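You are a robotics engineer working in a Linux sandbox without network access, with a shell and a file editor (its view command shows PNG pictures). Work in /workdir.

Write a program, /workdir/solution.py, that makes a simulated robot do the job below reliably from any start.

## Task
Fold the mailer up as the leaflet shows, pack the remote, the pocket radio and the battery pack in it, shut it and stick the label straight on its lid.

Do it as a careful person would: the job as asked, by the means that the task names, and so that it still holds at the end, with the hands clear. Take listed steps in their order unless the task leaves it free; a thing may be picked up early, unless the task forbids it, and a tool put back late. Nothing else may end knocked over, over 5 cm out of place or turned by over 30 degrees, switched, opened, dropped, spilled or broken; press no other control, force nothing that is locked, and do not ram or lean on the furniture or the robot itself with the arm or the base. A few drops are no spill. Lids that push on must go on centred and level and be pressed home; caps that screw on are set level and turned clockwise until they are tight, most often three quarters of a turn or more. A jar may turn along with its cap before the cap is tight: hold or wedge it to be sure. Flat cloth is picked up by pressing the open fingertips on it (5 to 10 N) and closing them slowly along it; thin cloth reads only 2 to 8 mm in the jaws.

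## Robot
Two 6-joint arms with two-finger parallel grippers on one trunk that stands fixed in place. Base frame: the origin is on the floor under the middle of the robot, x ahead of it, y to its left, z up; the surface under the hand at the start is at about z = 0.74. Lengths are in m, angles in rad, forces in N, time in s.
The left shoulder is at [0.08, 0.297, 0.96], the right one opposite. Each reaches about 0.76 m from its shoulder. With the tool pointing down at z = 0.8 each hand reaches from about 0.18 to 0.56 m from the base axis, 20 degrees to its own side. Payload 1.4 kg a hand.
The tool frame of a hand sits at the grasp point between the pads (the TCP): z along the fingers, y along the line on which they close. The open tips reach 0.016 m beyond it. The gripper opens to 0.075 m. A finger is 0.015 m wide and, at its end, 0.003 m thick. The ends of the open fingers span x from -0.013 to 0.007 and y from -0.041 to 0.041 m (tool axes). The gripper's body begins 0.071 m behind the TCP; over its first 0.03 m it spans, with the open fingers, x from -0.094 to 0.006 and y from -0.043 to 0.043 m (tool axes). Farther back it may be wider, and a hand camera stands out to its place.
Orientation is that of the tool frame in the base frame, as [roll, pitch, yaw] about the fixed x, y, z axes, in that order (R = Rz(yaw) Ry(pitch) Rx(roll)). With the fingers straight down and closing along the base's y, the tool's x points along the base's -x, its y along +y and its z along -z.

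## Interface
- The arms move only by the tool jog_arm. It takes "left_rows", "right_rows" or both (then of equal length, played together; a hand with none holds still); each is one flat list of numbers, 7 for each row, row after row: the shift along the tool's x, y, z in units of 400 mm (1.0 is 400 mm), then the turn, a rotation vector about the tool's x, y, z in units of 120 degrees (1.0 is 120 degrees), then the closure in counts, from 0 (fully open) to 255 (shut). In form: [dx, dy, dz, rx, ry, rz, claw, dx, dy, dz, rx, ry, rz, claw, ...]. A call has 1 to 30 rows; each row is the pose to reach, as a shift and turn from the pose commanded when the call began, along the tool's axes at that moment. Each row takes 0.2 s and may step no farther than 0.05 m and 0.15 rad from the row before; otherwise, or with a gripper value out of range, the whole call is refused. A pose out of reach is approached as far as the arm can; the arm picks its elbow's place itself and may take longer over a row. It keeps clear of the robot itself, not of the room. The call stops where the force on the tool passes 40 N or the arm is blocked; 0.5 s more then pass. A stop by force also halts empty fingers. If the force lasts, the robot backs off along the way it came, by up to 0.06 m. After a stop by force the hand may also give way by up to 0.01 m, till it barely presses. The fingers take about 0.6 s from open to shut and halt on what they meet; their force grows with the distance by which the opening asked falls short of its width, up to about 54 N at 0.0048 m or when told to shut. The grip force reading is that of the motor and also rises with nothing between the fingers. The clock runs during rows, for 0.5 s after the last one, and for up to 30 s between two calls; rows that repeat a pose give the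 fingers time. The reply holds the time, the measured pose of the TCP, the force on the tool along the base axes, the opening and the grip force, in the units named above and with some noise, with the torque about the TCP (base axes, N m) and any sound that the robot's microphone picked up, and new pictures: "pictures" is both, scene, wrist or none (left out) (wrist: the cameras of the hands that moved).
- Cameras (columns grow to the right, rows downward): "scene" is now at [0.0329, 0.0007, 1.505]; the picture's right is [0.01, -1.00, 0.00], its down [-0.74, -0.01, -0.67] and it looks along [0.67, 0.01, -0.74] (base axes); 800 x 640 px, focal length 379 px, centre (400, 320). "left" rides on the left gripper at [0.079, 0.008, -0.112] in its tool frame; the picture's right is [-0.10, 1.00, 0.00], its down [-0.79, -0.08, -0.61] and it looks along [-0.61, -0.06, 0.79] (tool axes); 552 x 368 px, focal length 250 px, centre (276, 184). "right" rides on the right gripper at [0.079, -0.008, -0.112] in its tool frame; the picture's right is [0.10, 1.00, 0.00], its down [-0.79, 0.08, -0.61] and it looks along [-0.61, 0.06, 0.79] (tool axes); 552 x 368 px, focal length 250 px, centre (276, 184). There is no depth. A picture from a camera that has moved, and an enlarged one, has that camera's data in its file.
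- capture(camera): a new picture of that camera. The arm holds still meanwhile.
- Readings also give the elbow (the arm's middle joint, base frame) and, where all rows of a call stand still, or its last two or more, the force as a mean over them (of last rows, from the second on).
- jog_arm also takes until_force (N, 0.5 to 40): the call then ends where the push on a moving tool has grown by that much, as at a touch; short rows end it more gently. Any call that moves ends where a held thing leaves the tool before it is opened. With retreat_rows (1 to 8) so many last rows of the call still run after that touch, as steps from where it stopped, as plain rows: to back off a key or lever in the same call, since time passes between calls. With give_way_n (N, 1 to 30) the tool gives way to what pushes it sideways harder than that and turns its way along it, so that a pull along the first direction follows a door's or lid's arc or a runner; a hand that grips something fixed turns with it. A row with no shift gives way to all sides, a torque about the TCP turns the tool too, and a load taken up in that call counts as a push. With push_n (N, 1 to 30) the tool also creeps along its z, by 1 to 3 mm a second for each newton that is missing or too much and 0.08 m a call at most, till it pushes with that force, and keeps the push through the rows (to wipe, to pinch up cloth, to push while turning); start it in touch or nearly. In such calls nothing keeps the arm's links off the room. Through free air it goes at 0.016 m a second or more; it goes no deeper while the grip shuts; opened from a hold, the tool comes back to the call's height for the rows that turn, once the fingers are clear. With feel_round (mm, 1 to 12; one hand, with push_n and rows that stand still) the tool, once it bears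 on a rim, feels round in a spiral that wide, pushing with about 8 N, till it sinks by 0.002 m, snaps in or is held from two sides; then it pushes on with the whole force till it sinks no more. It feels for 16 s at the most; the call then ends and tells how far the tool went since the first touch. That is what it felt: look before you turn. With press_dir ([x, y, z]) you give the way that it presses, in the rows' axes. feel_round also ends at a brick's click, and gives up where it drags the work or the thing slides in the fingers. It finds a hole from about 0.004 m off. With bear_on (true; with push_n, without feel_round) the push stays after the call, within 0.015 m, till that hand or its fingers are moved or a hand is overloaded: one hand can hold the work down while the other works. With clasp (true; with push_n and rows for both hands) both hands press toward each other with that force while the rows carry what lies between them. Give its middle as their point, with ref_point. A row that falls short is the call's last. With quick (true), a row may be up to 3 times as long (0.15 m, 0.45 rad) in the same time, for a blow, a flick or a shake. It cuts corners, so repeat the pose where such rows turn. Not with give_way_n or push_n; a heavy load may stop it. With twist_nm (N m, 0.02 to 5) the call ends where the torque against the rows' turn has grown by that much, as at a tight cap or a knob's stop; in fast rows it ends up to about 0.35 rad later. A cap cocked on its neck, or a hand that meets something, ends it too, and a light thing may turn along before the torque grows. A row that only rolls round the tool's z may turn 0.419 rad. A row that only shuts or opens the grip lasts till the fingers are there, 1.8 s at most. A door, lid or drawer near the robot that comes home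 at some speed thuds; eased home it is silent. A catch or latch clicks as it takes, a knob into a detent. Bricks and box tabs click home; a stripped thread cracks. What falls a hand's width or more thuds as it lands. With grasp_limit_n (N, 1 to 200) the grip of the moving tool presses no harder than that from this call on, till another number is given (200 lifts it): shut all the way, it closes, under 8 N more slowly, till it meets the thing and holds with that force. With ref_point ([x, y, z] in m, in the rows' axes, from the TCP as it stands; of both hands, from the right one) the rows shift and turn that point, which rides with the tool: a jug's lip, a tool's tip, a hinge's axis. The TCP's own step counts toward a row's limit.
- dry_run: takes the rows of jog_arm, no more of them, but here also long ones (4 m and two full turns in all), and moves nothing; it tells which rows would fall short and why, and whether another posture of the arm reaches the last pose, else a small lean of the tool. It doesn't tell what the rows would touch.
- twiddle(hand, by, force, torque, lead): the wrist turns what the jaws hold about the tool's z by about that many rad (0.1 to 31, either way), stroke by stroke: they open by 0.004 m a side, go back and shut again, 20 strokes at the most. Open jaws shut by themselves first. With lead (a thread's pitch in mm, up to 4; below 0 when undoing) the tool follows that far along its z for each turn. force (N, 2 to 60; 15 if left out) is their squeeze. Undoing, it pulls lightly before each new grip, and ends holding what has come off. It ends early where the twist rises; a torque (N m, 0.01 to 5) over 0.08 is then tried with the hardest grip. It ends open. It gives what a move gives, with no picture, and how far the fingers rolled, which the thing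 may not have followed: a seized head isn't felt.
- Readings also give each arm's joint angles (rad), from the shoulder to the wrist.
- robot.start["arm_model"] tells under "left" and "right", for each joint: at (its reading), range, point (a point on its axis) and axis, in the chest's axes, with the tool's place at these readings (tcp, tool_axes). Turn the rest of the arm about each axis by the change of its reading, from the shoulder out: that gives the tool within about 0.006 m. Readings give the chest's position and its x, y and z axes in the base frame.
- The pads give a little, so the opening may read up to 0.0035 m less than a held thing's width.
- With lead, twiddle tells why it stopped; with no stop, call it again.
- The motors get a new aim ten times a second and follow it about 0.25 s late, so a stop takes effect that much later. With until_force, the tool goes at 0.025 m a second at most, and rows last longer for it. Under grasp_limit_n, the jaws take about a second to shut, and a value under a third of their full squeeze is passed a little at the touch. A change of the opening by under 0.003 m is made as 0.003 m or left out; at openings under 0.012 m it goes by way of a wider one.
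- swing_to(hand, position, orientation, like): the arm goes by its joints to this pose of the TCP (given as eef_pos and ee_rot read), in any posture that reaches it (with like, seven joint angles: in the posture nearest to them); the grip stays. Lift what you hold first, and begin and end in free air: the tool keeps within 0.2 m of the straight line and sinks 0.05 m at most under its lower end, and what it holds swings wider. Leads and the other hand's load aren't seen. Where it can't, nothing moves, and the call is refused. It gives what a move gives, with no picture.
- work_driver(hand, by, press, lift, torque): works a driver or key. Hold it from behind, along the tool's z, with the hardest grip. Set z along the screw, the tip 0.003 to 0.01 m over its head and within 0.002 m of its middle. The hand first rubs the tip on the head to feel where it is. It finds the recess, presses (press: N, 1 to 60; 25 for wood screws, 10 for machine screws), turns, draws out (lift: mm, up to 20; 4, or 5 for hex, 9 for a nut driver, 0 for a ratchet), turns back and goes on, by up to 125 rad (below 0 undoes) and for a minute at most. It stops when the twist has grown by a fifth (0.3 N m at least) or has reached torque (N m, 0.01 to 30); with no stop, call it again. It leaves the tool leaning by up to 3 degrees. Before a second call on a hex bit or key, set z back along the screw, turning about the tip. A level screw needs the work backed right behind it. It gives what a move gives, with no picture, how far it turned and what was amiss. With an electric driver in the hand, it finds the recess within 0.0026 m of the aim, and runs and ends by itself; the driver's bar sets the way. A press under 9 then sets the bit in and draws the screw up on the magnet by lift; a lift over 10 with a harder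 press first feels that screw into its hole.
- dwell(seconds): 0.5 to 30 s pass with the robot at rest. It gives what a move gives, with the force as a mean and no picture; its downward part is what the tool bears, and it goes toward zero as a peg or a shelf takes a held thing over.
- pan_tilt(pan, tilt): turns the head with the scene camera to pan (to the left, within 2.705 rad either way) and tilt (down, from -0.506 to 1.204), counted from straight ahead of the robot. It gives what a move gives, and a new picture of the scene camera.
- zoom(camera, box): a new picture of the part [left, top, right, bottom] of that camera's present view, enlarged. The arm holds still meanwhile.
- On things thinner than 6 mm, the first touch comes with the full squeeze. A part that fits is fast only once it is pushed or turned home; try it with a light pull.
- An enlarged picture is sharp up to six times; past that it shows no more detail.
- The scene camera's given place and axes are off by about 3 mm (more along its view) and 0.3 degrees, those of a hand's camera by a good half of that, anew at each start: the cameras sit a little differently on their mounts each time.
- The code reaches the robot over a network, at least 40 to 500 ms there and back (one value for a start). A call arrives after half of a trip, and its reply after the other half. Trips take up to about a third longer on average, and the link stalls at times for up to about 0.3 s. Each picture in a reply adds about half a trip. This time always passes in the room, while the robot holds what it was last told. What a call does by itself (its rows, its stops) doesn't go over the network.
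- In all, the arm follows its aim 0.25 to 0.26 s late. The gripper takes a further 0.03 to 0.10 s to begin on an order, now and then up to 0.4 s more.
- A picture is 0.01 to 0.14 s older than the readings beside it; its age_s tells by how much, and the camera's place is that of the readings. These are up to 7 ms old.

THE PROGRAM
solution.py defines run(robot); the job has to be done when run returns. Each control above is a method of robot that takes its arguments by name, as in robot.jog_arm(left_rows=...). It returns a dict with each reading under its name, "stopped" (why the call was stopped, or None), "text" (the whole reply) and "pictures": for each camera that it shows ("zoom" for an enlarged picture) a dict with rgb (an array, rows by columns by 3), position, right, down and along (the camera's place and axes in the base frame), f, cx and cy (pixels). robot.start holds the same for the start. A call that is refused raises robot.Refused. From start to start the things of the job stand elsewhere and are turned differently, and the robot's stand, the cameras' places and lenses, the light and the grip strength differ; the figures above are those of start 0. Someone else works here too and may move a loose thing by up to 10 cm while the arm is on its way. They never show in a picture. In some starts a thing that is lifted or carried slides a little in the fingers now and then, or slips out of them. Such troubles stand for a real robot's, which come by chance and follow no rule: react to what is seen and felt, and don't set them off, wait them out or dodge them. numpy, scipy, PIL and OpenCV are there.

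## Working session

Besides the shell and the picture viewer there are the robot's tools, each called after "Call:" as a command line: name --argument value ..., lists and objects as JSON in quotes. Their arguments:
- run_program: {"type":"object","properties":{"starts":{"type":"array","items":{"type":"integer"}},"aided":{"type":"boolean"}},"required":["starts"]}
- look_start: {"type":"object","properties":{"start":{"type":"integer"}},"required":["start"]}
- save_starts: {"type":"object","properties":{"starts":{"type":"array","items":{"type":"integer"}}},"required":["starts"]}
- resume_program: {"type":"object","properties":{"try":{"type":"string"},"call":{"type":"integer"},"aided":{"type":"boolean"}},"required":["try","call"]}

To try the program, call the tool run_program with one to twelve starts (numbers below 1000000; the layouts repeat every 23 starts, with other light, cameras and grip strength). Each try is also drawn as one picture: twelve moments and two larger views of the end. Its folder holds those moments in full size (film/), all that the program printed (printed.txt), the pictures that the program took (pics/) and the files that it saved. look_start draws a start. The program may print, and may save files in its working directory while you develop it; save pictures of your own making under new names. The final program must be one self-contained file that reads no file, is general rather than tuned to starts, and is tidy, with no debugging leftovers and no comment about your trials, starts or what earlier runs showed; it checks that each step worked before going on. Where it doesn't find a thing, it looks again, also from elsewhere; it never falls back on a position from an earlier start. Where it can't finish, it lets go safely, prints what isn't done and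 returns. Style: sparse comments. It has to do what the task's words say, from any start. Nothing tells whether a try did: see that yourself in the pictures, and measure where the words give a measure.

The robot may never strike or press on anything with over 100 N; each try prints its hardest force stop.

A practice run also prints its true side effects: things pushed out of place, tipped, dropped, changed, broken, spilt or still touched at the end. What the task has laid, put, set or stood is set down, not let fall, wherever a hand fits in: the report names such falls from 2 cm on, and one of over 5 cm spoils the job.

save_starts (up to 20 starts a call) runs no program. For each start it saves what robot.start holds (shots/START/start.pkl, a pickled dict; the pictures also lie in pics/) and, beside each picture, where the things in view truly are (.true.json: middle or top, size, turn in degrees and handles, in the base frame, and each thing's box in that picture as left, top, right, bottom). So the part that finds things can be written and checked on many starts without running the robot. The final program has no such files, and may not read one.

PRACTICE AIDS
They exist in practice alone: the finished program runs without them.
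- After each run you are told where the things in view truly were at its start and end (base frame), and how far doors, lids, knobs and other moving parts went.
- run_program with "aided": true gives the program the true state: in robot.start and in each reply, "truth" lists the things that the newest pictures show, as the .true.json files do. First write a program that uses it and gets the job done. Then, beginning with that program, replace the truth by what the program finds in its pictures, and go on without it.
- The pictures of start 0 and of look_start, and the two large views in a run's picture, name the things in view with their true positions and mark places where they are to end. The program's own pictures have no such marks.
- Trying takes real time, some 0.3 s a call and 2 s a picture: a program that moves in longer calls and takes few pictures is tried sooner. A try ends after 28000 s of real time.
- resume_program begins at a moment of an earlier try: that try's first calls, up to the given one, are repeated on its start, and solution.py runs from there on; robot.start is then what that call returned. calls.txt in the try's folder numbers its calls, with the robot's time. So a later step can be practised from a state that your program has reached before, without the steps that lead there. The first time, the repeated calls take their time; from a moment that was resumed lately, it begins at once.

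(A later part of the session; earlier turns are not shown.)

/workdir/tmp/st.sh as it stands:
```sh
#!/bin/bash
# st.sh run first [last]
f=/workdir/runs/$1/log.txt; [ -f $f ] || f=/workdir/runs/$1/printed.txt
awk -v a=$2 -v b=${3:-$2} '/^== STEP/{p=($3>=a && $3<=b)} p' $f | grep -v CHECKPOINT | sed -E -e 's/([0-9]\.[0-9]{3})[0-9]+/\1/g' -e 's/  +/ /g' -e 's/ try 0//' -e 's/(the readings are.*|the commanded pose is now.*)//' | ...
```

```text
truly, at the start (base frame, m): mailer middle [0.453, -0.076, 0.741], turned -135.0 degrees; remote middle [0.331, 0.255, 0.748], turned 85.0 degrees; mailer inside top [0.456, -0.078, 0.743], turned -135.0 degrees; pocket radio middle [0.321, 0.115, 0.749], turned -89.0 degrees; battery pack middle [0.465, 0.25, 0.748], turned -41.0 degrees; label middle [0.356, -0.505, 0.815], turned -78.0 degrees; mailer right front ear middle [0.295, -0.099, 0.741], turned to -0.0 degrees (shut 90.0, open 0.0); mailer left front ear middle [0.477, 0.083, 0.741], turned to -0.0 degrees (shut 90.0, open 0.0); mailer right outer wall middle [0.357, -0.172, 0.741], turned to 0.0 degrees (shut 90.0, open 0.0); mailer right wall top middle [0.331, -0.197, 0.741], turned to 0.0 degrees (shut 90.0, open 0.0); mailer right inner wall middle [0.306, -0.222, 0.741], turned to 0.0 degrees (shut 90.0, open 0.0); mailer front wall middle [0.385, -0.007, 0.741], turned to 0.0 degrees (shut 90.0, open 0.0); mailer right back ear middle [0.429, -0.234, 0.741], turned to 0.0 degrees (shut 90.0, open 0.0); mailer left outer wall middle [0.549, 0.02, 0.741], turned to 0.0 degrees (shut 90.0, open 0.0); mailer left wall top middle [0.575, 0.046, 0.741], turned to 0.0 degrees (shut 90.0, open 0.0); mailer back wall middle [0.521, -0.144, 0.741], turned to -0.0 degrees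 (shut 90.0, open 0.0)
truly, at the end (base frame, m): mailer middle [0.332, 0.051, 0.741], turned -104.0 degrees; remote middle [0.37, 0.035, 0.751], turned -105.0 degrees; mailer inside top [0.336, 0.05, 0.743], turned -104.0 degrees; pocket radio middle [0.308, 0.024, 0.752], turned 76.0 degrees; battery pack middle [0.324, 0.094, 0.751], turned 165.0 degrees; label middle [0.356, -0.505, 0.815], turned -78.0 degrees; label feeder middle [0.382, -0.5, 0.777], turned -78.0 degrees; mailer left wall top middle [0.367, 0.19, 0.795], turned to 54.0 degrees (shut 90.0, open 0.0); mailer left inner wall middle [0.359, 0.159, 0.804], turned to 64.4 degrees (shut 90.0, open 0.0); mailer left front ear middle [0.323, 0.158, 0.772], turned to 88.6 degrees (shut 90.0, open 0.0); mailer left outer wall middle [0.362, 0.172, 0.767], turned to 50.9 degrees (shut 90.0, open 0.0); mailer left lid wing middle [0.394, 0.132, 0.869], turned to 87.5 degrees (shut 90.0, open 0.0); mailer right lid wing middle [0.349, -0.048, 0.87], turned to 88.5 degrees (shut 90.0, open 0.0); mailer right wall top middle [0.307, -0.046, 0.807], turned to 84.4 degrees (shut 90.0, open 0.0); mailer right outer wall middle [0.306, -0.049, 0.774], turned to 89.6 degrees (shut 90.0, open 0.0); mailer left back ear middle [0.392, 0.141, 0.774], turned to 87.1 degrees (shut 90.0, open 0.0)
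truly, parts that move: mailer right front ear turns from 90 (shut) to 0 (open) degrees: -0 at the start, -5.1 to 149.3 on the way, 89.6 at the end; mailer left front ear turns from 90 (shut) to 0 (open) degrees: -0 at the start, -5.1 to 152.5 on the way, 88.6 at the end; mailer right outer wall turns from 90 (shut) to 0 (open) degrees: 0 at the start, -0.7 to 90.4 on the way, 89.6 at the end; mailer right wall top turns from 90 (shut) to 0 (open) degrees: 0 at the start, -0.4 to 98.1 on the way, 84.4 at the end; mailer right inner wall turns from 90 (shut) to 0 (open) degrees: 0 at the start, 0 to 99.2 on the way, 95 at the end; mailer front wall turns from 90 (shut) to 0 (open) degrees: 0 at the start, 0 to 137.3 on the way, 90.5 at the end; mailer right back ear turns from 90 (shut) to 0 (open) degrees: 0 at the start, -24.4 to 150.6 on the way, 89.6 at the end; mailer left outer wall turns from 90 (shut) to 0 (open) degrees: 0 at the start, 0 to 90.4 on the way, 50.9 at the end
GAVE UP shut the lid ['insist:2405']

start 19: the program ran to its end; ended at 278 s after 141 calls; force stops 0; side effects: none; picture: runs/058_start19/film.png
truly, at the start (base frame, m): mailer middle [0.4, -0.008, 0.741], turned -72.0 degrees; remote middle [0.437, 0.304, 0.748], turned 79.0 degrees; mailer inside top [0.403, -0.007, 0.743], turned -72.0 degrees; pocket radio middle [0.678, 0.426, 0.749], turned -9.0 degrees; battery pack middle [0.538, 0.316, 0.748], turned -7.0 degrees; label middle [0.5, -0.379, 0.815], turned -53.0 degrees; label feeder middle [0.521, -0.364, 0.777], turned -53.0 degrees; mailer right front ear middle [0.35, -0.16, 0.741], turned to -0.0 degrees (shut 90.0, open 0.0); mailer right inner wall middle [0.465, -0.205, 0.741], turned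 to 0.0 degrees (shut 90.0, open 0.0); mailer left inner wall middle [0.334, 0.188, 0.741], turned to 0.0 degrees (shut 90.0, open 0.0); mailer right wall top middle [0.454, -0.171, 0.741], turned to 0.0 degrees (shut 90.0, open 0.0); mailer right outer wall middle [0.443, -0.137, 0.741], turned to 0.0 degrees (shut 90.0, open 0.0); mailer left wall top middle [0.345, 0.155, 0.741], turned to 0.0 degrees (shut 90.0, open 0.0)
truly, at the end (base frame, m): mailer middle [0.447, 0.004, 0.742], turned -86.0 degrees; remote middle [0.387, 0.36, 0.748], turned 46.0 degrees; mailer inside top [0.451, 0.005, 0.743], turned -86.0 degrees; pocket radio middle [0.678, 0.426, 0.749], turned -9.0 degrees; battery pack middle [0.538, 0.316, 0.748], turned -7.0 degrees; mailer front wall middle [0.351, -0.002, 0.742], turned to 0.1 degrees (shut 90.0, open 0.0); mailer right front ear middle [0.36, -0.13, 0.742], turned to 0.1 degrees (shut 90.0, open 0.0); mailer right outer wall middle [0.456, -0.131, 0.742], turned to 0.3 degrees (shut 90.0, open 0.0); mailer left front ear middle [0.344, 0.127, 0.742], turned to 0.0 degrees (shut 90.0, open 0.0); mailer right wall top middle [0.458, -0.167, 0.742], turned to -0.1 degrees (shut 90.0, open 0.0); mailer right inner wall middle [0.46, -0.202, 0.742], turned to 0.1 degrees (shut 90.0, open 0.0); mailer left outer wall middle [0.438, 0.14, 0.742], turned to 0.0 degrees (shut 90.0, open 0.0); mailer back wall middle [0.543, 0.01, 0.742], turned to -0.1 degrees (shut 90.0, open 0.0); mailer left wall top middle [0.436, 0.176, 0.742], turned to 0.3 degrees (shut 90.0, open 0.0); mailer left back ear middle [0.534, 0.139, 0.742], turned to 0.0 degrees (shut 90.0, open 0.0); mailer left inner wall middle [0.434, 0.211, 0.742], turned to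 -0.0 degrees (shut 90.0, open 0.0)
truly, parts that move: mailer right front ear turns from 90 (shut) to 0 (open) degrees: -0 at the start, -0 to 0.1 on the way, 0.1 at the end; mailer right inner wall turns from 90 (shut) to 0 (open) degrees: 0 at the start, 0 to 0.4 on the way, 0.1 at the end; mailer left inner wall turns from 90 (shut) to 0 (open) degrees: 0 at the start, 0 to 0 on the way, -0 at the end; mailer right wall top turns from 90 (shut) to 0 (open) degrees: 0 at the start, -0.4 to 0 on the way, -0.1 at the end; mailer right outer wall turns from 90 (shut) to 0 (open) degrees: 0 at the start, 0 to 0.7 on the way, 0.3 at the end; mailer left wall top turns from 90 (shut) to 0 (open) degrees: 0 at the start, 0 to 0.5 on the way, 0.3 at the end; mailer left outer wall turns from 90 (shut) to 0 (open) degrees: 0 at the start, 0 to 0.2 on the way, 0 at the end; mailer left back ear turns from 90 (shut) to 0 (open) degrees: 0 at the start, 0 to 0 on the way, 0 at the end
GAVE UP crease the front wall ['insist:2405']

start 20: the program ran to its end; ended at 1062 s after 428 calls; force stops 0; side effects: none; picture: runs/058_start20/film.png
truly, at the start (base frame, m): mailer middle [0.381, -0.013, 0.741], turned -109.0 degrees; remote middle [0.466, 0.384, 0.748], turned -158.0 degrees; mailer inside top [0.385, -0.014, 0.743], turned -109.0 degrees; pocket radio middle [0.303, 0.35, 0.749], turned -60.0 degrees; battery pack middle [0.333, 0.22, 0.748], turned 100.0 degrees; label middle [0.457, -0.351, 0.815], turned -102.0 degrees; mailer right front ear middle [0.248, -0.102, 0.741], turned to -0.0 degrees (shut 90.0, open 0.0); mailer front wall middle [0.29, 0.019, 0.741], turned to 0.0 degrees (shut 90.0, open 0.0); mailer right outer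 wall middle [0.336, -0.141, 0.741], turned to 0.0 degrees (shut 90.0, open 0.0); mailer right wall top middle [0.324, -0.175, 0.741], turned to 0.0 degrees (shut 90.0, open 0.0); mailer right inner wall middle [0.312, -0.208, 0.741], turned to 0.0 degrees (shut 90.0, open 0.0); mailer left front ear middle [0.334, 0.14, 0.741], turned to -0.0 degrees (shut 90.0, open 0.0); mailer right back ear middle [0.428, -0.166, 0.741], turned to 0.0 degrees (shut 90.0, open 0.0); mailer back wall middle [0.472, -0.045, 0.741], turned to -0.0 degrees (shut 90.0, open 0.0); mailer left outer wall middle [0.426, 0.115, 0.741], turned to 0.0 degrees (shut 90.0, open 0.0); mailer left wall top middle [0.438, 0.149, 0.741], turned to 0.0 degrees (shut 90.0, open 0.0)
truly, at the end (base frame, m): mailer middle [0.393, 0.109, 0.741], turned -105.0 degrees; remote middle [0.43, 0.099, 0.751], turned 76.0 degrees; mailer inside top [0.397, 0.108, 0.743], turned -105.0 degrees; pocket radio middle [0.368, 0.084, 0.752], turned -107.0 degrees; battery pack middle [0.391, 0.168, 0.751], turned -17.0 degrees; label middle [0.457, -0.351, 0.815], turned -102.0 degrees; label feeder middle [0.482, -0.356, 0.777], turned -102.0 degrees; mailer left wall top middle [0.419, 0.206, 0.807], turned to 82.4 degrees (shut 90.0, open 0.0); mailer left lid wing middle [0.45, 0.189, 0.868], turned to 90.5 degrees (shut 90.0, open 0.0); mailer left outer wall middle [0.42, 0.209, 0.774], turned to 89.6 degrees (shut 90.0, open 0.0); mailer left inner wall middle [0.418, 0.202, 0.775], turned to 97.0 degrees (shut 90.0, open 0.0); mailer front wall middle [0.332, 0.126, 0.774], turned to 90.1 degrees (shut 90.0, open 0.0); mailer left back ear middle [0.453, 0.197, 0.772], turned to 89.6 degrees (shut 90.0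, open 0.0); mailer tuck flap middle [0.423, 0.101, 0.949], turned to 48.0 degrees (shut 90.0, open 0.0)
truly, parts that move: mailer right front ear turns from 90 (shut) to 0 (open) degrees: -0 at the start, -4.3 to 152.2 on the way, 89.3 at the end; mailer front wall turns from 90 (shut) to 0 (open) degrees: 0 at the start, 0 to 136.8 on the way, 90.1 at the end; mailer right outer wall turns from 90 (shut) to 0 (open) degrees: 0 at the start, -0.3 to 90.4 on the way, 36.9 at the end; mailer right wall top turns from 90 (shut) to 0 (open) degrees: 0 at the start, -0.5 to 98.2 on the way, 51.1 at the end; mailer right inner wall turns from 90 (shut) to 0 (open) degrees: 0 at the start, 0 to 109.7 on the way, 70.3 at the end; mailer left front ear turns from 90 (shut) to 0 (open) degrees: -0 at the start, -4.3 to 152.3 on the way, 89.6 at the end; mailer right back ear turns from 90 (shut) to 0 (open) degrees: 0 at the start, -28.2 to 151.9 on the way, 89 at the end; mailer back wall turns from 90 (shut) to 0 (open) degrees: -0 at the start, -1.1 to 148.5 on the way, 91.2 at the end
GAVE UP shut the lid ['insist:2405']

start 21: the program ran to its end; ended at 899 s after 412 calls; force stops 0; side effects: parcel front is still touched; picture: runs/058_start21/film.png
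truly, at the start (base frame, m): mailer middle [0.37, -0.042, 0.741], turned -70.0 degrees; remote middle [0.383, 0.291, 0.748], turned -82.0 degrees; mailer inside top [0.374, -0.04, 0.743], turned -70.0 degrees; pocket radio middle [0.279, 0.259, 0.749], turned -178.0 degrees; battery pack middle [0.551, 0.278, 0.748], turned -56.0 degrees; label middle [0.483, -0.35, 0.815], turned -106.0 degrees; mailer left inner wall middle [0.299, 0.153, 0.741], turned to 0.0 degrees (shut 90.0, open 0.0); mailer left wall top middle [0.311, 0.12, 0.741], turned to 0.0 degrees (shut 90.0, open 0.0); mailer left outer wall middle [0.323, 0.086, 0.741], turned to 0.0 degrees (shut 90.0, open 0.0); mailer left back ear middle [0.415, 0.112, 0.741], turned to 0.0 degrees (shut 90.0, open 0.0); mailer left lid wing middle [0.511, 0.134, 0.741], turned to 0.0 degrees (shut 90.0, open 0.0); mailer left front ear middle [0.236, 0.046, 0.741], turned to -0.0 degrees (shut 90.0, open 0.0); mailer back wall middle [0.461, -0.008, 0.741], turned to -0.0 degrees (shut 90.0, open 0.0); label feeder middle [0.508, -0.357, 0.777], turned -106.0 degrees; mailer lid middle [0.55, 0.024, 0.741], turned to 0.0 degrees (shut 90.0, open 0.0); mailer right front ear middle [0.325, -0.195, 0.741], turned to -0.0 degrees (shut 90.0, open 0.0)
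truly, at the end (base frame, m): mailer middle [0.391, 0.067, 0.742], turned -87.0 degrees; remote middle [0.439, 0.338, 0.748], turned -89.0 degrees; pocket radio middle [0.302, 0.461, 0.749], turned 180.0 degrees; battery pack middle [0.357, 0.362, 0.748], turned -90.0 degrees; label middle [0.483, -0.35, 0.815], turned -105.0 degrees; mailer front wall middle [0.327, 0.064, 0.774], turned to 89.9 degrees (shut 90.0, open 0.0); mailer right inner wall middle [0.396, -0.03, 0.776], turned to 98.9 degrees (shut 90.0, open 0.0); mailer right outer wall middle [0.396, -0.037, 0.774], turned to 89.6 degrees (shut 90.0, open 0.0); mailer right wall top middle [0.396, -0.033, 0.807], turned to 80.4 degrees (shut 90.0, open 0.0); mailer back wall middle [0.456, 0.07, 0.774], turned to 88.3 degrees (shut 90.0, open 0.0); mailer left front ear middle [0.351, 0.166, 0.773], turned to 87.8 degrees (shut 90.0, open 0.0); mailer left back ear middle [0.423, 0.169, 0.774], turned to 88.2 degrees (shut 90.0, open 0.0); mailer left outer wall middle [0.385, 0.191, 0.766], turned to 48.8 degrees (shut 90.0, open 0.0); mailer lid middle [0.458, 0.07, 0.869], turned to 0.6 degrees (shut 90.0, open 0.0); mailer left wall top middle [0.384, 0.214, 0.794], turned to 26.1 degrees (shut 90.0, open 0.0); mailer right lid wing middle [0.468, -0.046, 0.87], turned to -10.2 degrees (shut 90.0, open 0.0)
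truly, parts that move: mailer left inner wall turns from 90 (shut) to 0 (open) degrees: 0 at the start, 0 to 20.4 on the way, 8.4 at the end; mailer left wall top turns from 90 (shut) to 0 (open) degrees: 0 at the start, -0.1 to 48.4 on the way, 26.1 at the end; mailer left outer wall turns from 90 (shut) to 0 (open) degrees: 0 at the start, -0.1 to 90.4 on the way, 48.8 at the end; mailer left back ear turns from 90 (shut) to 0 (open) degrees: 0 at the start, -24.9 to 151.2 on the way, 88.2 at the end; mailer left lid wing turns from 90 (shut) to 0 (open) degrees: 0 at the start, 0 to 15.3 on the way, 8.5 at the end; mailer left front ear turns from 90 (shut) to 0 (open) degrees: -0 at the start, -4.7 to 150.6 on the way, 87.8 at the end; mailer back wall turns from 90 (shut) to 0 (open) degrees: -0 at the start, -1.1 to 146.8 on the way, 88.3 at the end; mailer lid turns from 90 (shut) to 0 (open) degrees: 0 at the start, -1.7 to 11.8 on the way, 0.6 at the end
GAVE UP lock the left side ['insist:2405']

start 22: the program ran to its end; ended at 1009 s after 490 calls; force stops 0; side effects: none; picture: runs/058_start22/film.png
truly, at the start (base frame, m): mailer middle [0.361, 0.088, 0.741], turned -63.0 degrees; remote middle [0.274, 0.435, 0.748], turned 56.0 degrees; mailer inside top [0.365, 0.09, 0.743], turned -63.0 degrees; pocket radio middle [0.551, 0.477, 0.749], turned -37.0 degrees; battery pack middle [0.46, 0.379, 0.748], turned 178.0 degrees; label middle [0.299, -0.276, 0.815], turned -105.0 degrees; label feeder middle [0.324, -0.283, 0.777], turned -105.0 degrees; mailer left inner wall middle [0.266, 0.272, 0.741], turned to 0.0 degrees (shut 90.0, open 0.0); mailer left wall top middle [0.282, 0.241, 0.741], turned to 0.0 degrees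 (shut 90.0, open 0.0); mailer left back ear middle [0.387, 0.246, 0.741], turned to 0.0 degrees (shut 90.0, open 0.0); mailer left outer wall middle [0.299, 0.209, 0.741], turned to 0.0 degrees (shut 90.0, open 0.0); mailer left lid wing middle [0.479, 0.28, 0.741], turned to 0.0 degrees (shut 90.0, open 0.0); mailer left front ear middle [0.218, 0.159, 0.741], turned to -0.0 degrees (shut 90.0, open 0.0); mailer back wall middle [0.447, 0.133, 0.741], turned to -0.0 degrees (shut 90.0, open 0.0); mailer lid middle [0.531, 0.176, 0.741], turned to 0.0 degrees (shut 90.0, open 0.0); mailer right front ear middle [0.336, -0.07, 0.741], turned to -0.0 degrees (shut 90.0, open 0.0)
truly, at the end (base frame, m): mailer middle [0.398, 0.041, 0.741], turned -90.0 degrees; remote middle [0.437, 0.032, 0.751], turned -89.0 degrees; pocket radio middle [0.379, 0.015, 0.752], turned -90.0 degrees; battery pack middle [0.377, 0.096, 0.751], turned 90.0 degrees; label middle [0.404, 0.021, 0.806], turned -89.0 degrees; label feeder middle [0.324, -0.283, 0.777], turned -105.0 degrees; mailer left wall top middle [0.398, 0.141, 0.807], turned to 82.8 degrees (shut 90.0, open 0.0); mailer left front ear middle [0.362, 0.141, 0.773], turned to 89.6 degrees (shut 90.0, open 0.0); mailer left outer wall middle [0.398, 0.145, 0.774], turned to 89.6 degrees (shut 90.0, open 0.0); mailer left inner wall middle [0.398, 0.138, 0.775], turned to 96.6 degrees (shut 90.0, open 0.0); mailer left lid wing middle [0.398, 0.133, 0.78], turned to 89.6 degrees (shut 90.0, open 0.0)
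truly, parts that move: mailer left inner wall turns from 90 (shut) to 0 (open) degrees: 0 at the start, 0 to 102.4 on the way, 96.6 at the end; mailer left wall top turns from 90 (shut) to 0 (open) degrees: 0 at the start, 0 to 98.2 on the way, 82.8 at the end; mailer left back ear turns from 90 (shut) to 0 (open) degrees: 0 at the start, -26.6 to 153.5 on the way, 89.6 at the end; mailer left outer wall turns from 90 (shut) to 0 (open) degrees: 0 at the start, 0 to 90.4 on the way, 89.6 at the end; mailer left lid wing turns from 90 (shut) to 0 (open) degrees: 0 at the start, -1.8 to 153.2 on the way, 89.6 at the end; mailer left front ear turns from 90 (shut) to 0 (open) degrees: -0 at the start, -4.7 to 148.2 on the way, 89.6 at the end; mailer back wall turns from 90 (shut) to 0 (open) degrees: -0 at the start, -0.8 to 147.6 on the way, 91 at the end; mailer lid turns from 90 (shut) to 0 (open) degrees: 0 at the start, -41.6 to 91.5 on the way, 91.2 at the end
ALL DONE

start 1: the program ran to its end; ended at 833 s after 367 calls; force stops 3, the hardest at 43 N; side effects: parcel front is still touched; parcel left inner is still touched; picture: runs/058_start1/film.png
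truly, at the start (base frame, m): mailer middle [0.403, 0.129, 0.741], turned -123.0 degrees; remote middle [0.476, 0.436, 0.748], turned -10.0 degrees; mailer inside top [0.406, 0.127, 0.743], turned -123.0 degrees; pocket radio middle [0.316, 0.432, 0.749], turned -54.0 degrees; battery pack middle [0.642, 0.488, 0.748], turned 87.0 degrees; label middle [0.345, -0.22, 0.815], turned -88.0 degrees; label feeder middle [0.371, -0.219, 0.777], turned -88.0 degrees; mailer left front ear middle [0.394, 0.289, 0.741], turned to -0.0 degrees (shut 90.0, open 0.0); mailer front wall middle [0.323, 0.182, 0.741], turned to 0.0 degrees (shut 90.0, open 0.0); mailer left outer wall middle [0.478, 0.242, 0.741], turned to 0.0 degrees (shut 90.0, open 0.0); mailer left wall top middle [0.498, 0.272, 0.741], turned to 0.0 degrees (shut 90.0, open 0.0); mailer left inner wall middle [0.517, 0.302, 0.741], turned to 0.0 degrees (shut 90.0, open 0.0); mailer right inner wall middle [0.289, -0.044, 0.741], turned to 0.0 degrees (shut 90.0, open 0.0); mailer left back ear middle [0.553, 0.184, 0.741], turned to 0.0 degrees (shut 90.0, open 0.0); mailer right front ear middle [0.253, 0.074, 0.741], turned to -0.0 degrees (shut 90.0, open 0.0); mailer right lid wing middle [0.5, -0.074, 0.741], turned to 0.0 degrees (shut 90.0, open 0.0)
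truly, at the end (base frame, m): mailer middle [0.414, 0.088, 0.741], turned -89.0 degrees; remote middle [0.425, 0.496, 0.748], turned -45.0 degrees; mailer inside top [0.418, 0.088, 0.743], turned -89.0 degrees; pocket radio middle [0.304, 0.599, 0.749], turned -90.0 degrees; battery pack middle [0.642, 0.488, 0.748], turned 87.0 degrees; label middle [0.345, -0.22, 0.815], turned -88.0 degrees; mailer front wall middle [0.348, 0.087, 0.774], turned to 87.0 degrees (shut 90.0, open 0.0); mailer right inner wall middle [0.415, -0.026, 0.808], turned to 85.7 degrees (shut 90.0, open 0.0); mailer right wall top middle [0.416, -0.056, 0.796], turned to 26.6 degrees (shut 90.0, open 0.0); mailer right front ear middle [0.378, -0.013, 0.774], turned to 89.0 degrees (shut 90.0, open 0.0); mailer left front ear middle [0.375, 0.189, 0.774], turned to 86.9 degrees (shut 90.0, open 0.0); mailer right outer wall middle [0.416, -0.035, 0.767], turned to 52.1 degrees (shut 90.0, open 0.0); mailer right lid wing middle [0.486, -0.027, 0.87], turned to 3.2 degrees (shut 90.0, open 0.0); mailer left outer wall middle [0.412, 0.212, 0.767], turned to 50.5 degrees (shut 90.0, open 0.0); mailer back wall middle [0.48, 0.089, 0.774], turned to 86.0 degrees (shut 90.0, open 0.0); mailer left wall top middle [0.412, 0.234, 0.795], turned to 17.3 degrees (shut 90.0, open 0.0)
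truly, parts that move: mailer left front ear turns from 90 (shut) to 0 (open) degrees: -0 at the start, -6.1 to 148.7 on the way, 86.9 at the end; mailer front wall turns from 90 (shut) to 0 (open) degrees: 0 at the start, 0 to 137.8 on the way, 87 at the end; mailer left outer wall turns from 90 (shut) to 0 (open) degrees: 0 at the start, 0 to 90.4 on the way, 50.5 at the end; mailer left wall top turns from 90 (shut) to 0 (open) degrees: 0 at the start, 0 to 42.1 on the way, 17.3 at the end; mailer left inner wall turns from 90 (shut) to 0 (open) degrees: 0 at the start, 0 to 57.5 on the way, 30.5 at the end; mailer right inner wall turns from 90 (shut) to 0 (open) degrees: 0 at the start, 0 to 147.1 on the way, 85.7 at the end; mailer left back ear turns from 90 (shut) to 0 (open) degrees: 0 at the start, -24.8 to 152.9 on the way, 88.3 at the end; mailer right front ear turns from 90 (shut) to 0 (open) degrees: -0 at the start, -6.1 to 152.9 on the way, 89 at the end
GAVE UP lock the right side ['insist:2405']
```

```bash
cd /workdir; for s in 12 13 14 15 16 17 18 19 20 21 22 1; do echo "## $s"; awk '/^== STEP/{st=$3} /degrees short|^[a-z].*: [a-z]/{ if ($0 !~ /^(slide|places|left|right|blank) /) print st": "$0}' runs/058_start$s/log.txt | cut -c1-130 | uniq -c; done
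```

```text
## 12
      3 2: crease the front wall: 14 degrees short
      2 2: crease the front wall: 15 degrees short
## 13
      1 2: crease the front wall: 8 degrees short
      1 8: fold a left ear in: 32 degrees short
      1 18: pack the radio: a hand met something
## 14
      5 2: crease the front wall: 14 degrees short
## 15
      1 1: lay the mailer straight: a hand met something
      1 2: crease the front wall: 6 degrees short
      1 2: crease the front wall: 2 degrees short
      5 5: raise the back wall: the left arm cannot reach the lid
## 16
      5 2: crease the front wall: 14 degrees short
## 17
      5 15: lock the left side: the left arm cannot reach a fold of the lid
## 18
      1 5: raise the back wall: 3 degrees short
      1 8: fold a left ear in: 30 degrees short
      1 25: shut the lid: 54 degrees short
      4 25: shut the lid: the mailer is not seen as it should be
## 19
      5 2: crease the front wall: 14 degrees short
## 20
      1 25: shut the lid: the left hand did not arrive
      4 25: shut the lid: the mailer is not seen as it should be
## 21
      1 2: crease the front wall: 14 degrees short
      1 2: crease the front wall: 11 degrees short
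      1 5: raise the back wall: 37 degrees short
      1 5: raise the back wall: 1 degrees short
      1 8: fold a left ear in: 34 degrees short
      5 15: lock the left side: the left arm cannot reach a fold of the lid
## 22
      1 2: crease the front wall: 14 degrees short
      1 5: raise the back wall: 3 degrees short
## 1
      1 2: crease the front wall: 12 degrees short
      1 2: crease the front wall: 13 degrees short
      1 14: lock the right side: it found no way there; nothing moved
      1 14: lock the right side: a hand met something
      1 14: lock the right side: 34 degrees short
      1 14: lock the right side: a hand met something
      1 14: lock the right side: 35 degrees short
```

```bash
cd /workdir; W=150 tmp/st.sh 058_start14 2 | head -60; W=150 tmp/st.sh 058_start13 2
```

```text
== STEP 2 crease the front wall
83 down [ 32.029 -138.02 -0.242] r [28 -101 7] aim [29 -102 4] F [0 -1 5] (428 -5 -92) 
84 touch [ 44.805 -122.967 -0.721] r [41 -86 7] aim [48 -83 4] F [1 -0 6] (433 -6 -91) 
85 pressed [ 48.333 -132.539 -3.230] r [44 -95 1] aim [83 -137 -39] F [1 3 23] (435 -7 -91) 
86 squeezed 0.071 0.1 [ 47.452 -131.502 -2.714] r [43 -96 1] aim [83 -137 -39] F [1 3 21] (435 -7 -91) 
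87 squeezed 0.068 0.1 [ 48.583 -129.714 -2.033] r [44 -96 1] aim [82 -136 -37] F [2 -3 19] (435 -7 -91) 
88 squeezed 0.066 11.7 [ 48.687 -129.081 -1.577] r [44 -95 1] aim [81 -136 -36] F [1 -4 18] (435 -7 -91) 
89 squeezed 0.062 14.4 [ 49.061 -127.935 1.057] r [44 -96 3] aim [79 -133 -34] F [1 -4 20] (436 -7 -91) 
90 lifted 0.057 0.0 [ 49.981 -122.582 18.502] r [45 -95 12] aim [69 -104 -29] F [1 -5 17] (437 -7 -91) 
91 waited 0.056 r [44 -94 12] aim [69 -104 -29] F [1 -3 18] (437 -7 -91) 
95 LOOK19 share 0.88 at [436 -7 -91] moved [1 -1 1] err [-2 0 -0] front:1/0 | 
crease the front wall: 14 degrees short
100 down [ 31.928 -138.797 -0.519] r [28 -102 6] aim [29 -102 4] F [2 -1 4] (438 -7 -91) 
101 touch [ 42.475 -126.470 -0.620] r [38 -90 6] aim [47 -83 4] F [0 -3 5] (439 -7 -90) 
102 pressed [ 44.906 -131.366 -2.973] r [41 -94 2] aim [80 -141 -41] F [2 5 23] (443 -8 -90) 
103 squeezed 0.070 0.0 [ 45.011 -130.907 -3.323] r [41 -96 2] aim [80 -142 -41] F [2 2 25] (443 -8 -90) 
104 squeezed 0.067 0.0 [ 43.407 -129.420 -2.234] r [39 -96 2] aim [79 -141 -39] F [2 0 21] (443 -8 -90) 
105 squeezed 0.064 0.0 [ 43.589 -128.997 -2.022] r [39 -97 2] aim [78 -141 -38] F [2 -3 20] (443 -8 -90) 
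106 squeezed 0.063 10.3 [ 45.405 -128.028 -1.170] r [41 -96 2] aim [77 -140 -37] F [2 -4 20] (443 -8 -90) 
107 lifted 0.056 0.1 [ 46.911 -121.760 17.869] r [42 -94 11] aim [66 -104 -30] F [1 -6 18] (443 -8 -90) 
108 waited 0.056 r [41 -94 12] aim [66 -104 -30] F [-0 -3 18] (443 -8 -90) 
112 LOOK20 share 0.88 at [442 -8 -90] moved [2 -1 1] err [-1 0 -0] front:1/0 | 
crease the front wall: 14 degrees short
116 down [ 31.692 -139.307 -0.224] r [28 -102 7] aim [29 -102 4] F [0 1 4] (443 -8 -90) 
117 touch [ 47.172 -118.821 -0.150] r [44 -82 8] aim [47 -83 5] F [-2 1 2] (452 -9 -89) 
118 pressed [ 50.296 -130.138 -2.001] r [46 -93 2] aim [81 -137 -39] F [1 2 20] (454 -9 -89) 
119 squeezed 0.072 6.6 [ 49.978 -130.451 -2.095] r [45 -94 1] aim [81 -137 -39] F [1 -2 20] (453 -9 -89) 
120 squeezed 0.069 8.3 [ 50.341 -128.736 -0.860] r [45 -94 2] aim [79 -135 -38] F [0 -5 20] (454 -9 -89) 
121 squeezed 0.065 9.0 [ 50.696 -127.854 0.567] r [46 -95 3] aim [79 -134 -37] F [2 -4 21] (455 -9 -89) 
122 squeezed 0.060 0.0 [ 50.759 -125.632 2.455 ] r [46 -95 4] aim [78 -133 -35] F [0 -3 18] (456 -9 -89) 
123 lifted 0.056 0.0 [ 51.498 -121.607 17.580] r [46 -94 11] aim [69 -106 -31] F [1 -6 18] (456 -9 -89) 
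124 waited 0.056 r [46 -94 11] aim [69 -106 -31] F [-0 -2 17] (456 -9 -89) 
128 LOOK21 share 0.89 at [455 -9 -89] moved [-1 -1 1] err [-2 0 0] front:1/0 | 
crease the front wall: 14 degrees short
133 down [ 31.994 -137.468 -0.383] r [28 -101 7] aim [29 -102 4] F [1 -1 4] (457 -9 -89) 
134 touch [ 47.673 -120.039 -0.175 ] r [44 -83 8] aim [47 -83 5] F [-0 0 3] (464 -10 -88) 
135 pressed [ 49.118 -132.936 -3.409] r [45 -96 3] aim [83 -149 -46] F [2 2 24] (466 -10 -87) 
136 squeezed 0.070 0.0 [ 48.735 -133.179 -3.527] r [45 -98 3] aim [83 -149 -46] F [3 2 25] (466 -10 -87) 
137 squeezed 0.067 0.0 [ 47.727 -131.359 -2.219] r [44 -98 3] aim [82 -148 -44] F [1 -1 22] (466 -10 -87) 
138 squeezed 0.064 0.1 [ 47.781 -131.268 -2.544] r [44 -99 2] aim [81 -148 -43] F [1 0 20] (466 -10 -87) 
139 squeezed 0.062 5.2 [ 48.980 -130.822 -2.442] r [44 -100 1] aim [80 -147 -41] F [2 -3 20] (466 -10 -87) 
140 lifted 0.056 0.1 [ 51.530 -121.345 18.218] r [46 -94 12] aim [68 -106 -33] F [1 -5 17] (467 -10 -87) 
141 waited 0.056 r [46 -94 12] aim [68 -106 -33] F [0 -2 18] (467 -10 -87) 
145 LOOK22 share 0.87 at [466 -10 -88] moved [3 -2 1] err [-2 -0 -1] front:1/0 | 
crease the front wall: 14 degrees short
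slide {'left': array([-0.12 , -0.1 , 0.003]), 'right': array([0.2 , 0.02 , 0.003])} 4 [0.424 0. ] -90.000
148 down l [-120 -102 2] aim [-123 -103 -9] F [-1 -1 7] (468 -10 -87) 
148 down r [202 16 2] aim [201 12 -14] F [2 -6 7] (468 -10 -87) 
149 slid lag [-7.346 3.477 0.854] l [-135 -134 2] aim [-150 -160 -7] F [5 6 3] (439 -2 -89) 
149 slid lag [-3.375 -1.784 0.803] r [186 -32 2] aim [186 -58 -12] F [0 6 5] (439 -2 -89) 
151 LOOK23 share 0.89 at [437 -2 -90] moved [8 -1 0] err [-2 0 -1] | 
slide {'left': array([-0.12 , -0.1 , 0.003]), 'right': array([0.2 , 0.02 , 0.003])} 3 [0.424 0. ] -89.999
154 down l [-122 -101 2] aim [-123 -103 -7] F [-2 -3 9] (439 -2 -89) 
154 down r [202 17 2] aim [201 14 -12] F [1 -7 7] (439 -2 -89) 
155 slid lag [-5.007 1.334 0.625] l [-123 -112 2] aim [-133 -137 -7] F [1 5 5] (431 -1 -89) 
155 slid lag [-4.973 0.150 0.260] r [198 5 3] aim [197 -22 -12] F [0 11 2] (431 -1 -89) 
157 LOOK24 share 0.89 at [429 -1 -90] moved [4 -0 0] err [-2 0 -1] | 
161 down [ 32.945 -137.328 -0.232] r [29 -100 7] aim [29 -102 4] F [0 -1 3] (431 -1 -89) 
162 touch [ 41.569 -127.573 -0.448] r [37 -90 7] aim [47 -83 5] F [0 -6 4] (431 -1 -89) 
163 pressed [ 44.627 -133.051 -2.992] r [40 -96 1] aim [77 -136 -38] F [0 5 20] (433 -1 -89) 
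== STEP 2 crease the front wall
65 down [ 32.713 -138.667 0.023] r [28 -101 7] aim [29 -101 4] F [0 -1 5] (378 2 -90) 
66 touch [ 40.524 -127.892 0.075] r [36 -91 7] aim [47 -83 5] F [-2 -2 2] (378 2 -90) 
67 touch [ 49.153 -118.300 0.055] r [45 -81 8] aim [52 -78 5] F [0 -3 3] (388 1 -88) 
68 pressed [ 54.547 -132.094 -2.625] r [50 -95 2] aim [87 -131 -33] F [1 4 24] (389 0 -88) 
69 squeezed 0.071 0.0 [ 53.364 -130.695 -2.084] r [49 -95 2] aim [87 -131 -33] F [2 3 22] (389 0 -88) 
70 squeezed 0.068 0.1 [ 53.271 -129.306 -1.555] r [49 -95 2] aim [86 -130 -31] F [3 -4 22] (389 0 -88) 
71 squeezed 0.065 11.4 [ 53.797 -128.442 -0.995] r [49 -95 2] aim [85 -130 -30] F [1 -3 20] (389 0 -88) 
72 squeezed 0.062 9.9 [ 53.833 -127.777 1.054] r [49 -96 3] aim [84 -128 -29] F [1 -5 21] (390 0 -88) 
73 lifted 0.059 14.7 [ 53.609 -124.870 20.679] r [48 -96 14] aim [73 -98 -23] F [-0 -4 18] (390 0 -88) front=19
74 lifted 0.056 0.1 [ 54.086 -116.459 31.578] r [48 -91 19] aim [66 -75 -27] F [-0 -6 17] (389 0 -88) front=5
75 waited 0.056 r [48 -91 19] aim [66 -75 -27] F [-1 -3 17] (389 0 -88) 
79 LOOK13 share 0.89 at [392 -3 -88] moved [-1 -2 2] err [2 -3 -0] front:7/6 | 
crease the front wall: 8 degrees short
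84 down [ 31.630 -137.882 -0.040] r [28 -101 7] aim [29 -101 4] F [-0 -1 6] (390 0 -88) 
85 touch [ 39.093 -127.780 -0.500] r [35 -91 7] aim [47 -82 5] F [-1 -3 3] (390 0 -88) 
86 touch [ 44.535 -121.106 -0.177] r [40 -84 7] aim [52 -77 5] F [-1 -1 3] (396 -1 -87) 
87 pressed [ 48.011 -132.795 -2.574] r [44 -95 3] aim [82 -135 -36] F [1 3 25] (397 -1 -87) 
88 squeezed 0.071 0.1 [ 47.623 -132.667 -2.702] r [43 -97 2] aim [82 -135 -36] F [3 3 24] (397 -1 -87) 
89 squeezed 0.068 0.0 [ 45.967 -130.921 -1.570] r [42 -97 3] aim [81 -135 -34] F [2 -0 20] (397 -1 -87) 
90 squeezed 0.064 2.1 [ 46.920 -129.907 -1.598] r [42 -98 2] aim [80 -134 -33] F [2 -4 20] (397 -1 -87) 
91 squeezed 0.062 16.1 [ 47.523 -128.870 -0.756 ] r [42 -97 2] aim [79 -134 -31] F [2 -3 19] (397 -1 -87) front=9
92 lifted 0.059 17.9 [ 46.636 -124.207 20.683] r [41 -95 14] aim [68 -98 -25] F [-1 -5 21] (397 -1 -87) front=28
93 lifted 0.059 17.7 [ 46.066 -117.119 34.629 ] r [40 -90 21] aim [61 -75 -29] F [-0 -7 18] (397 -1 -87) front=42
94 lifted 0.059 15.9 [ 45.437 -112.508 40.814] r [40 -88 24] aim [59 -65 -34] F [-1 -5 18] (397 -1 -87) front=49
95 waited 0.059 r [40 -88 24] aim [59 -65 -34] F [-2 -4 18] (397 -1 -87) 
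99 LOOK14 share 0.89 at [400 -4 -87] moved [1 -2 1] err [1 -3 -0] front:24/24 | front=24
```

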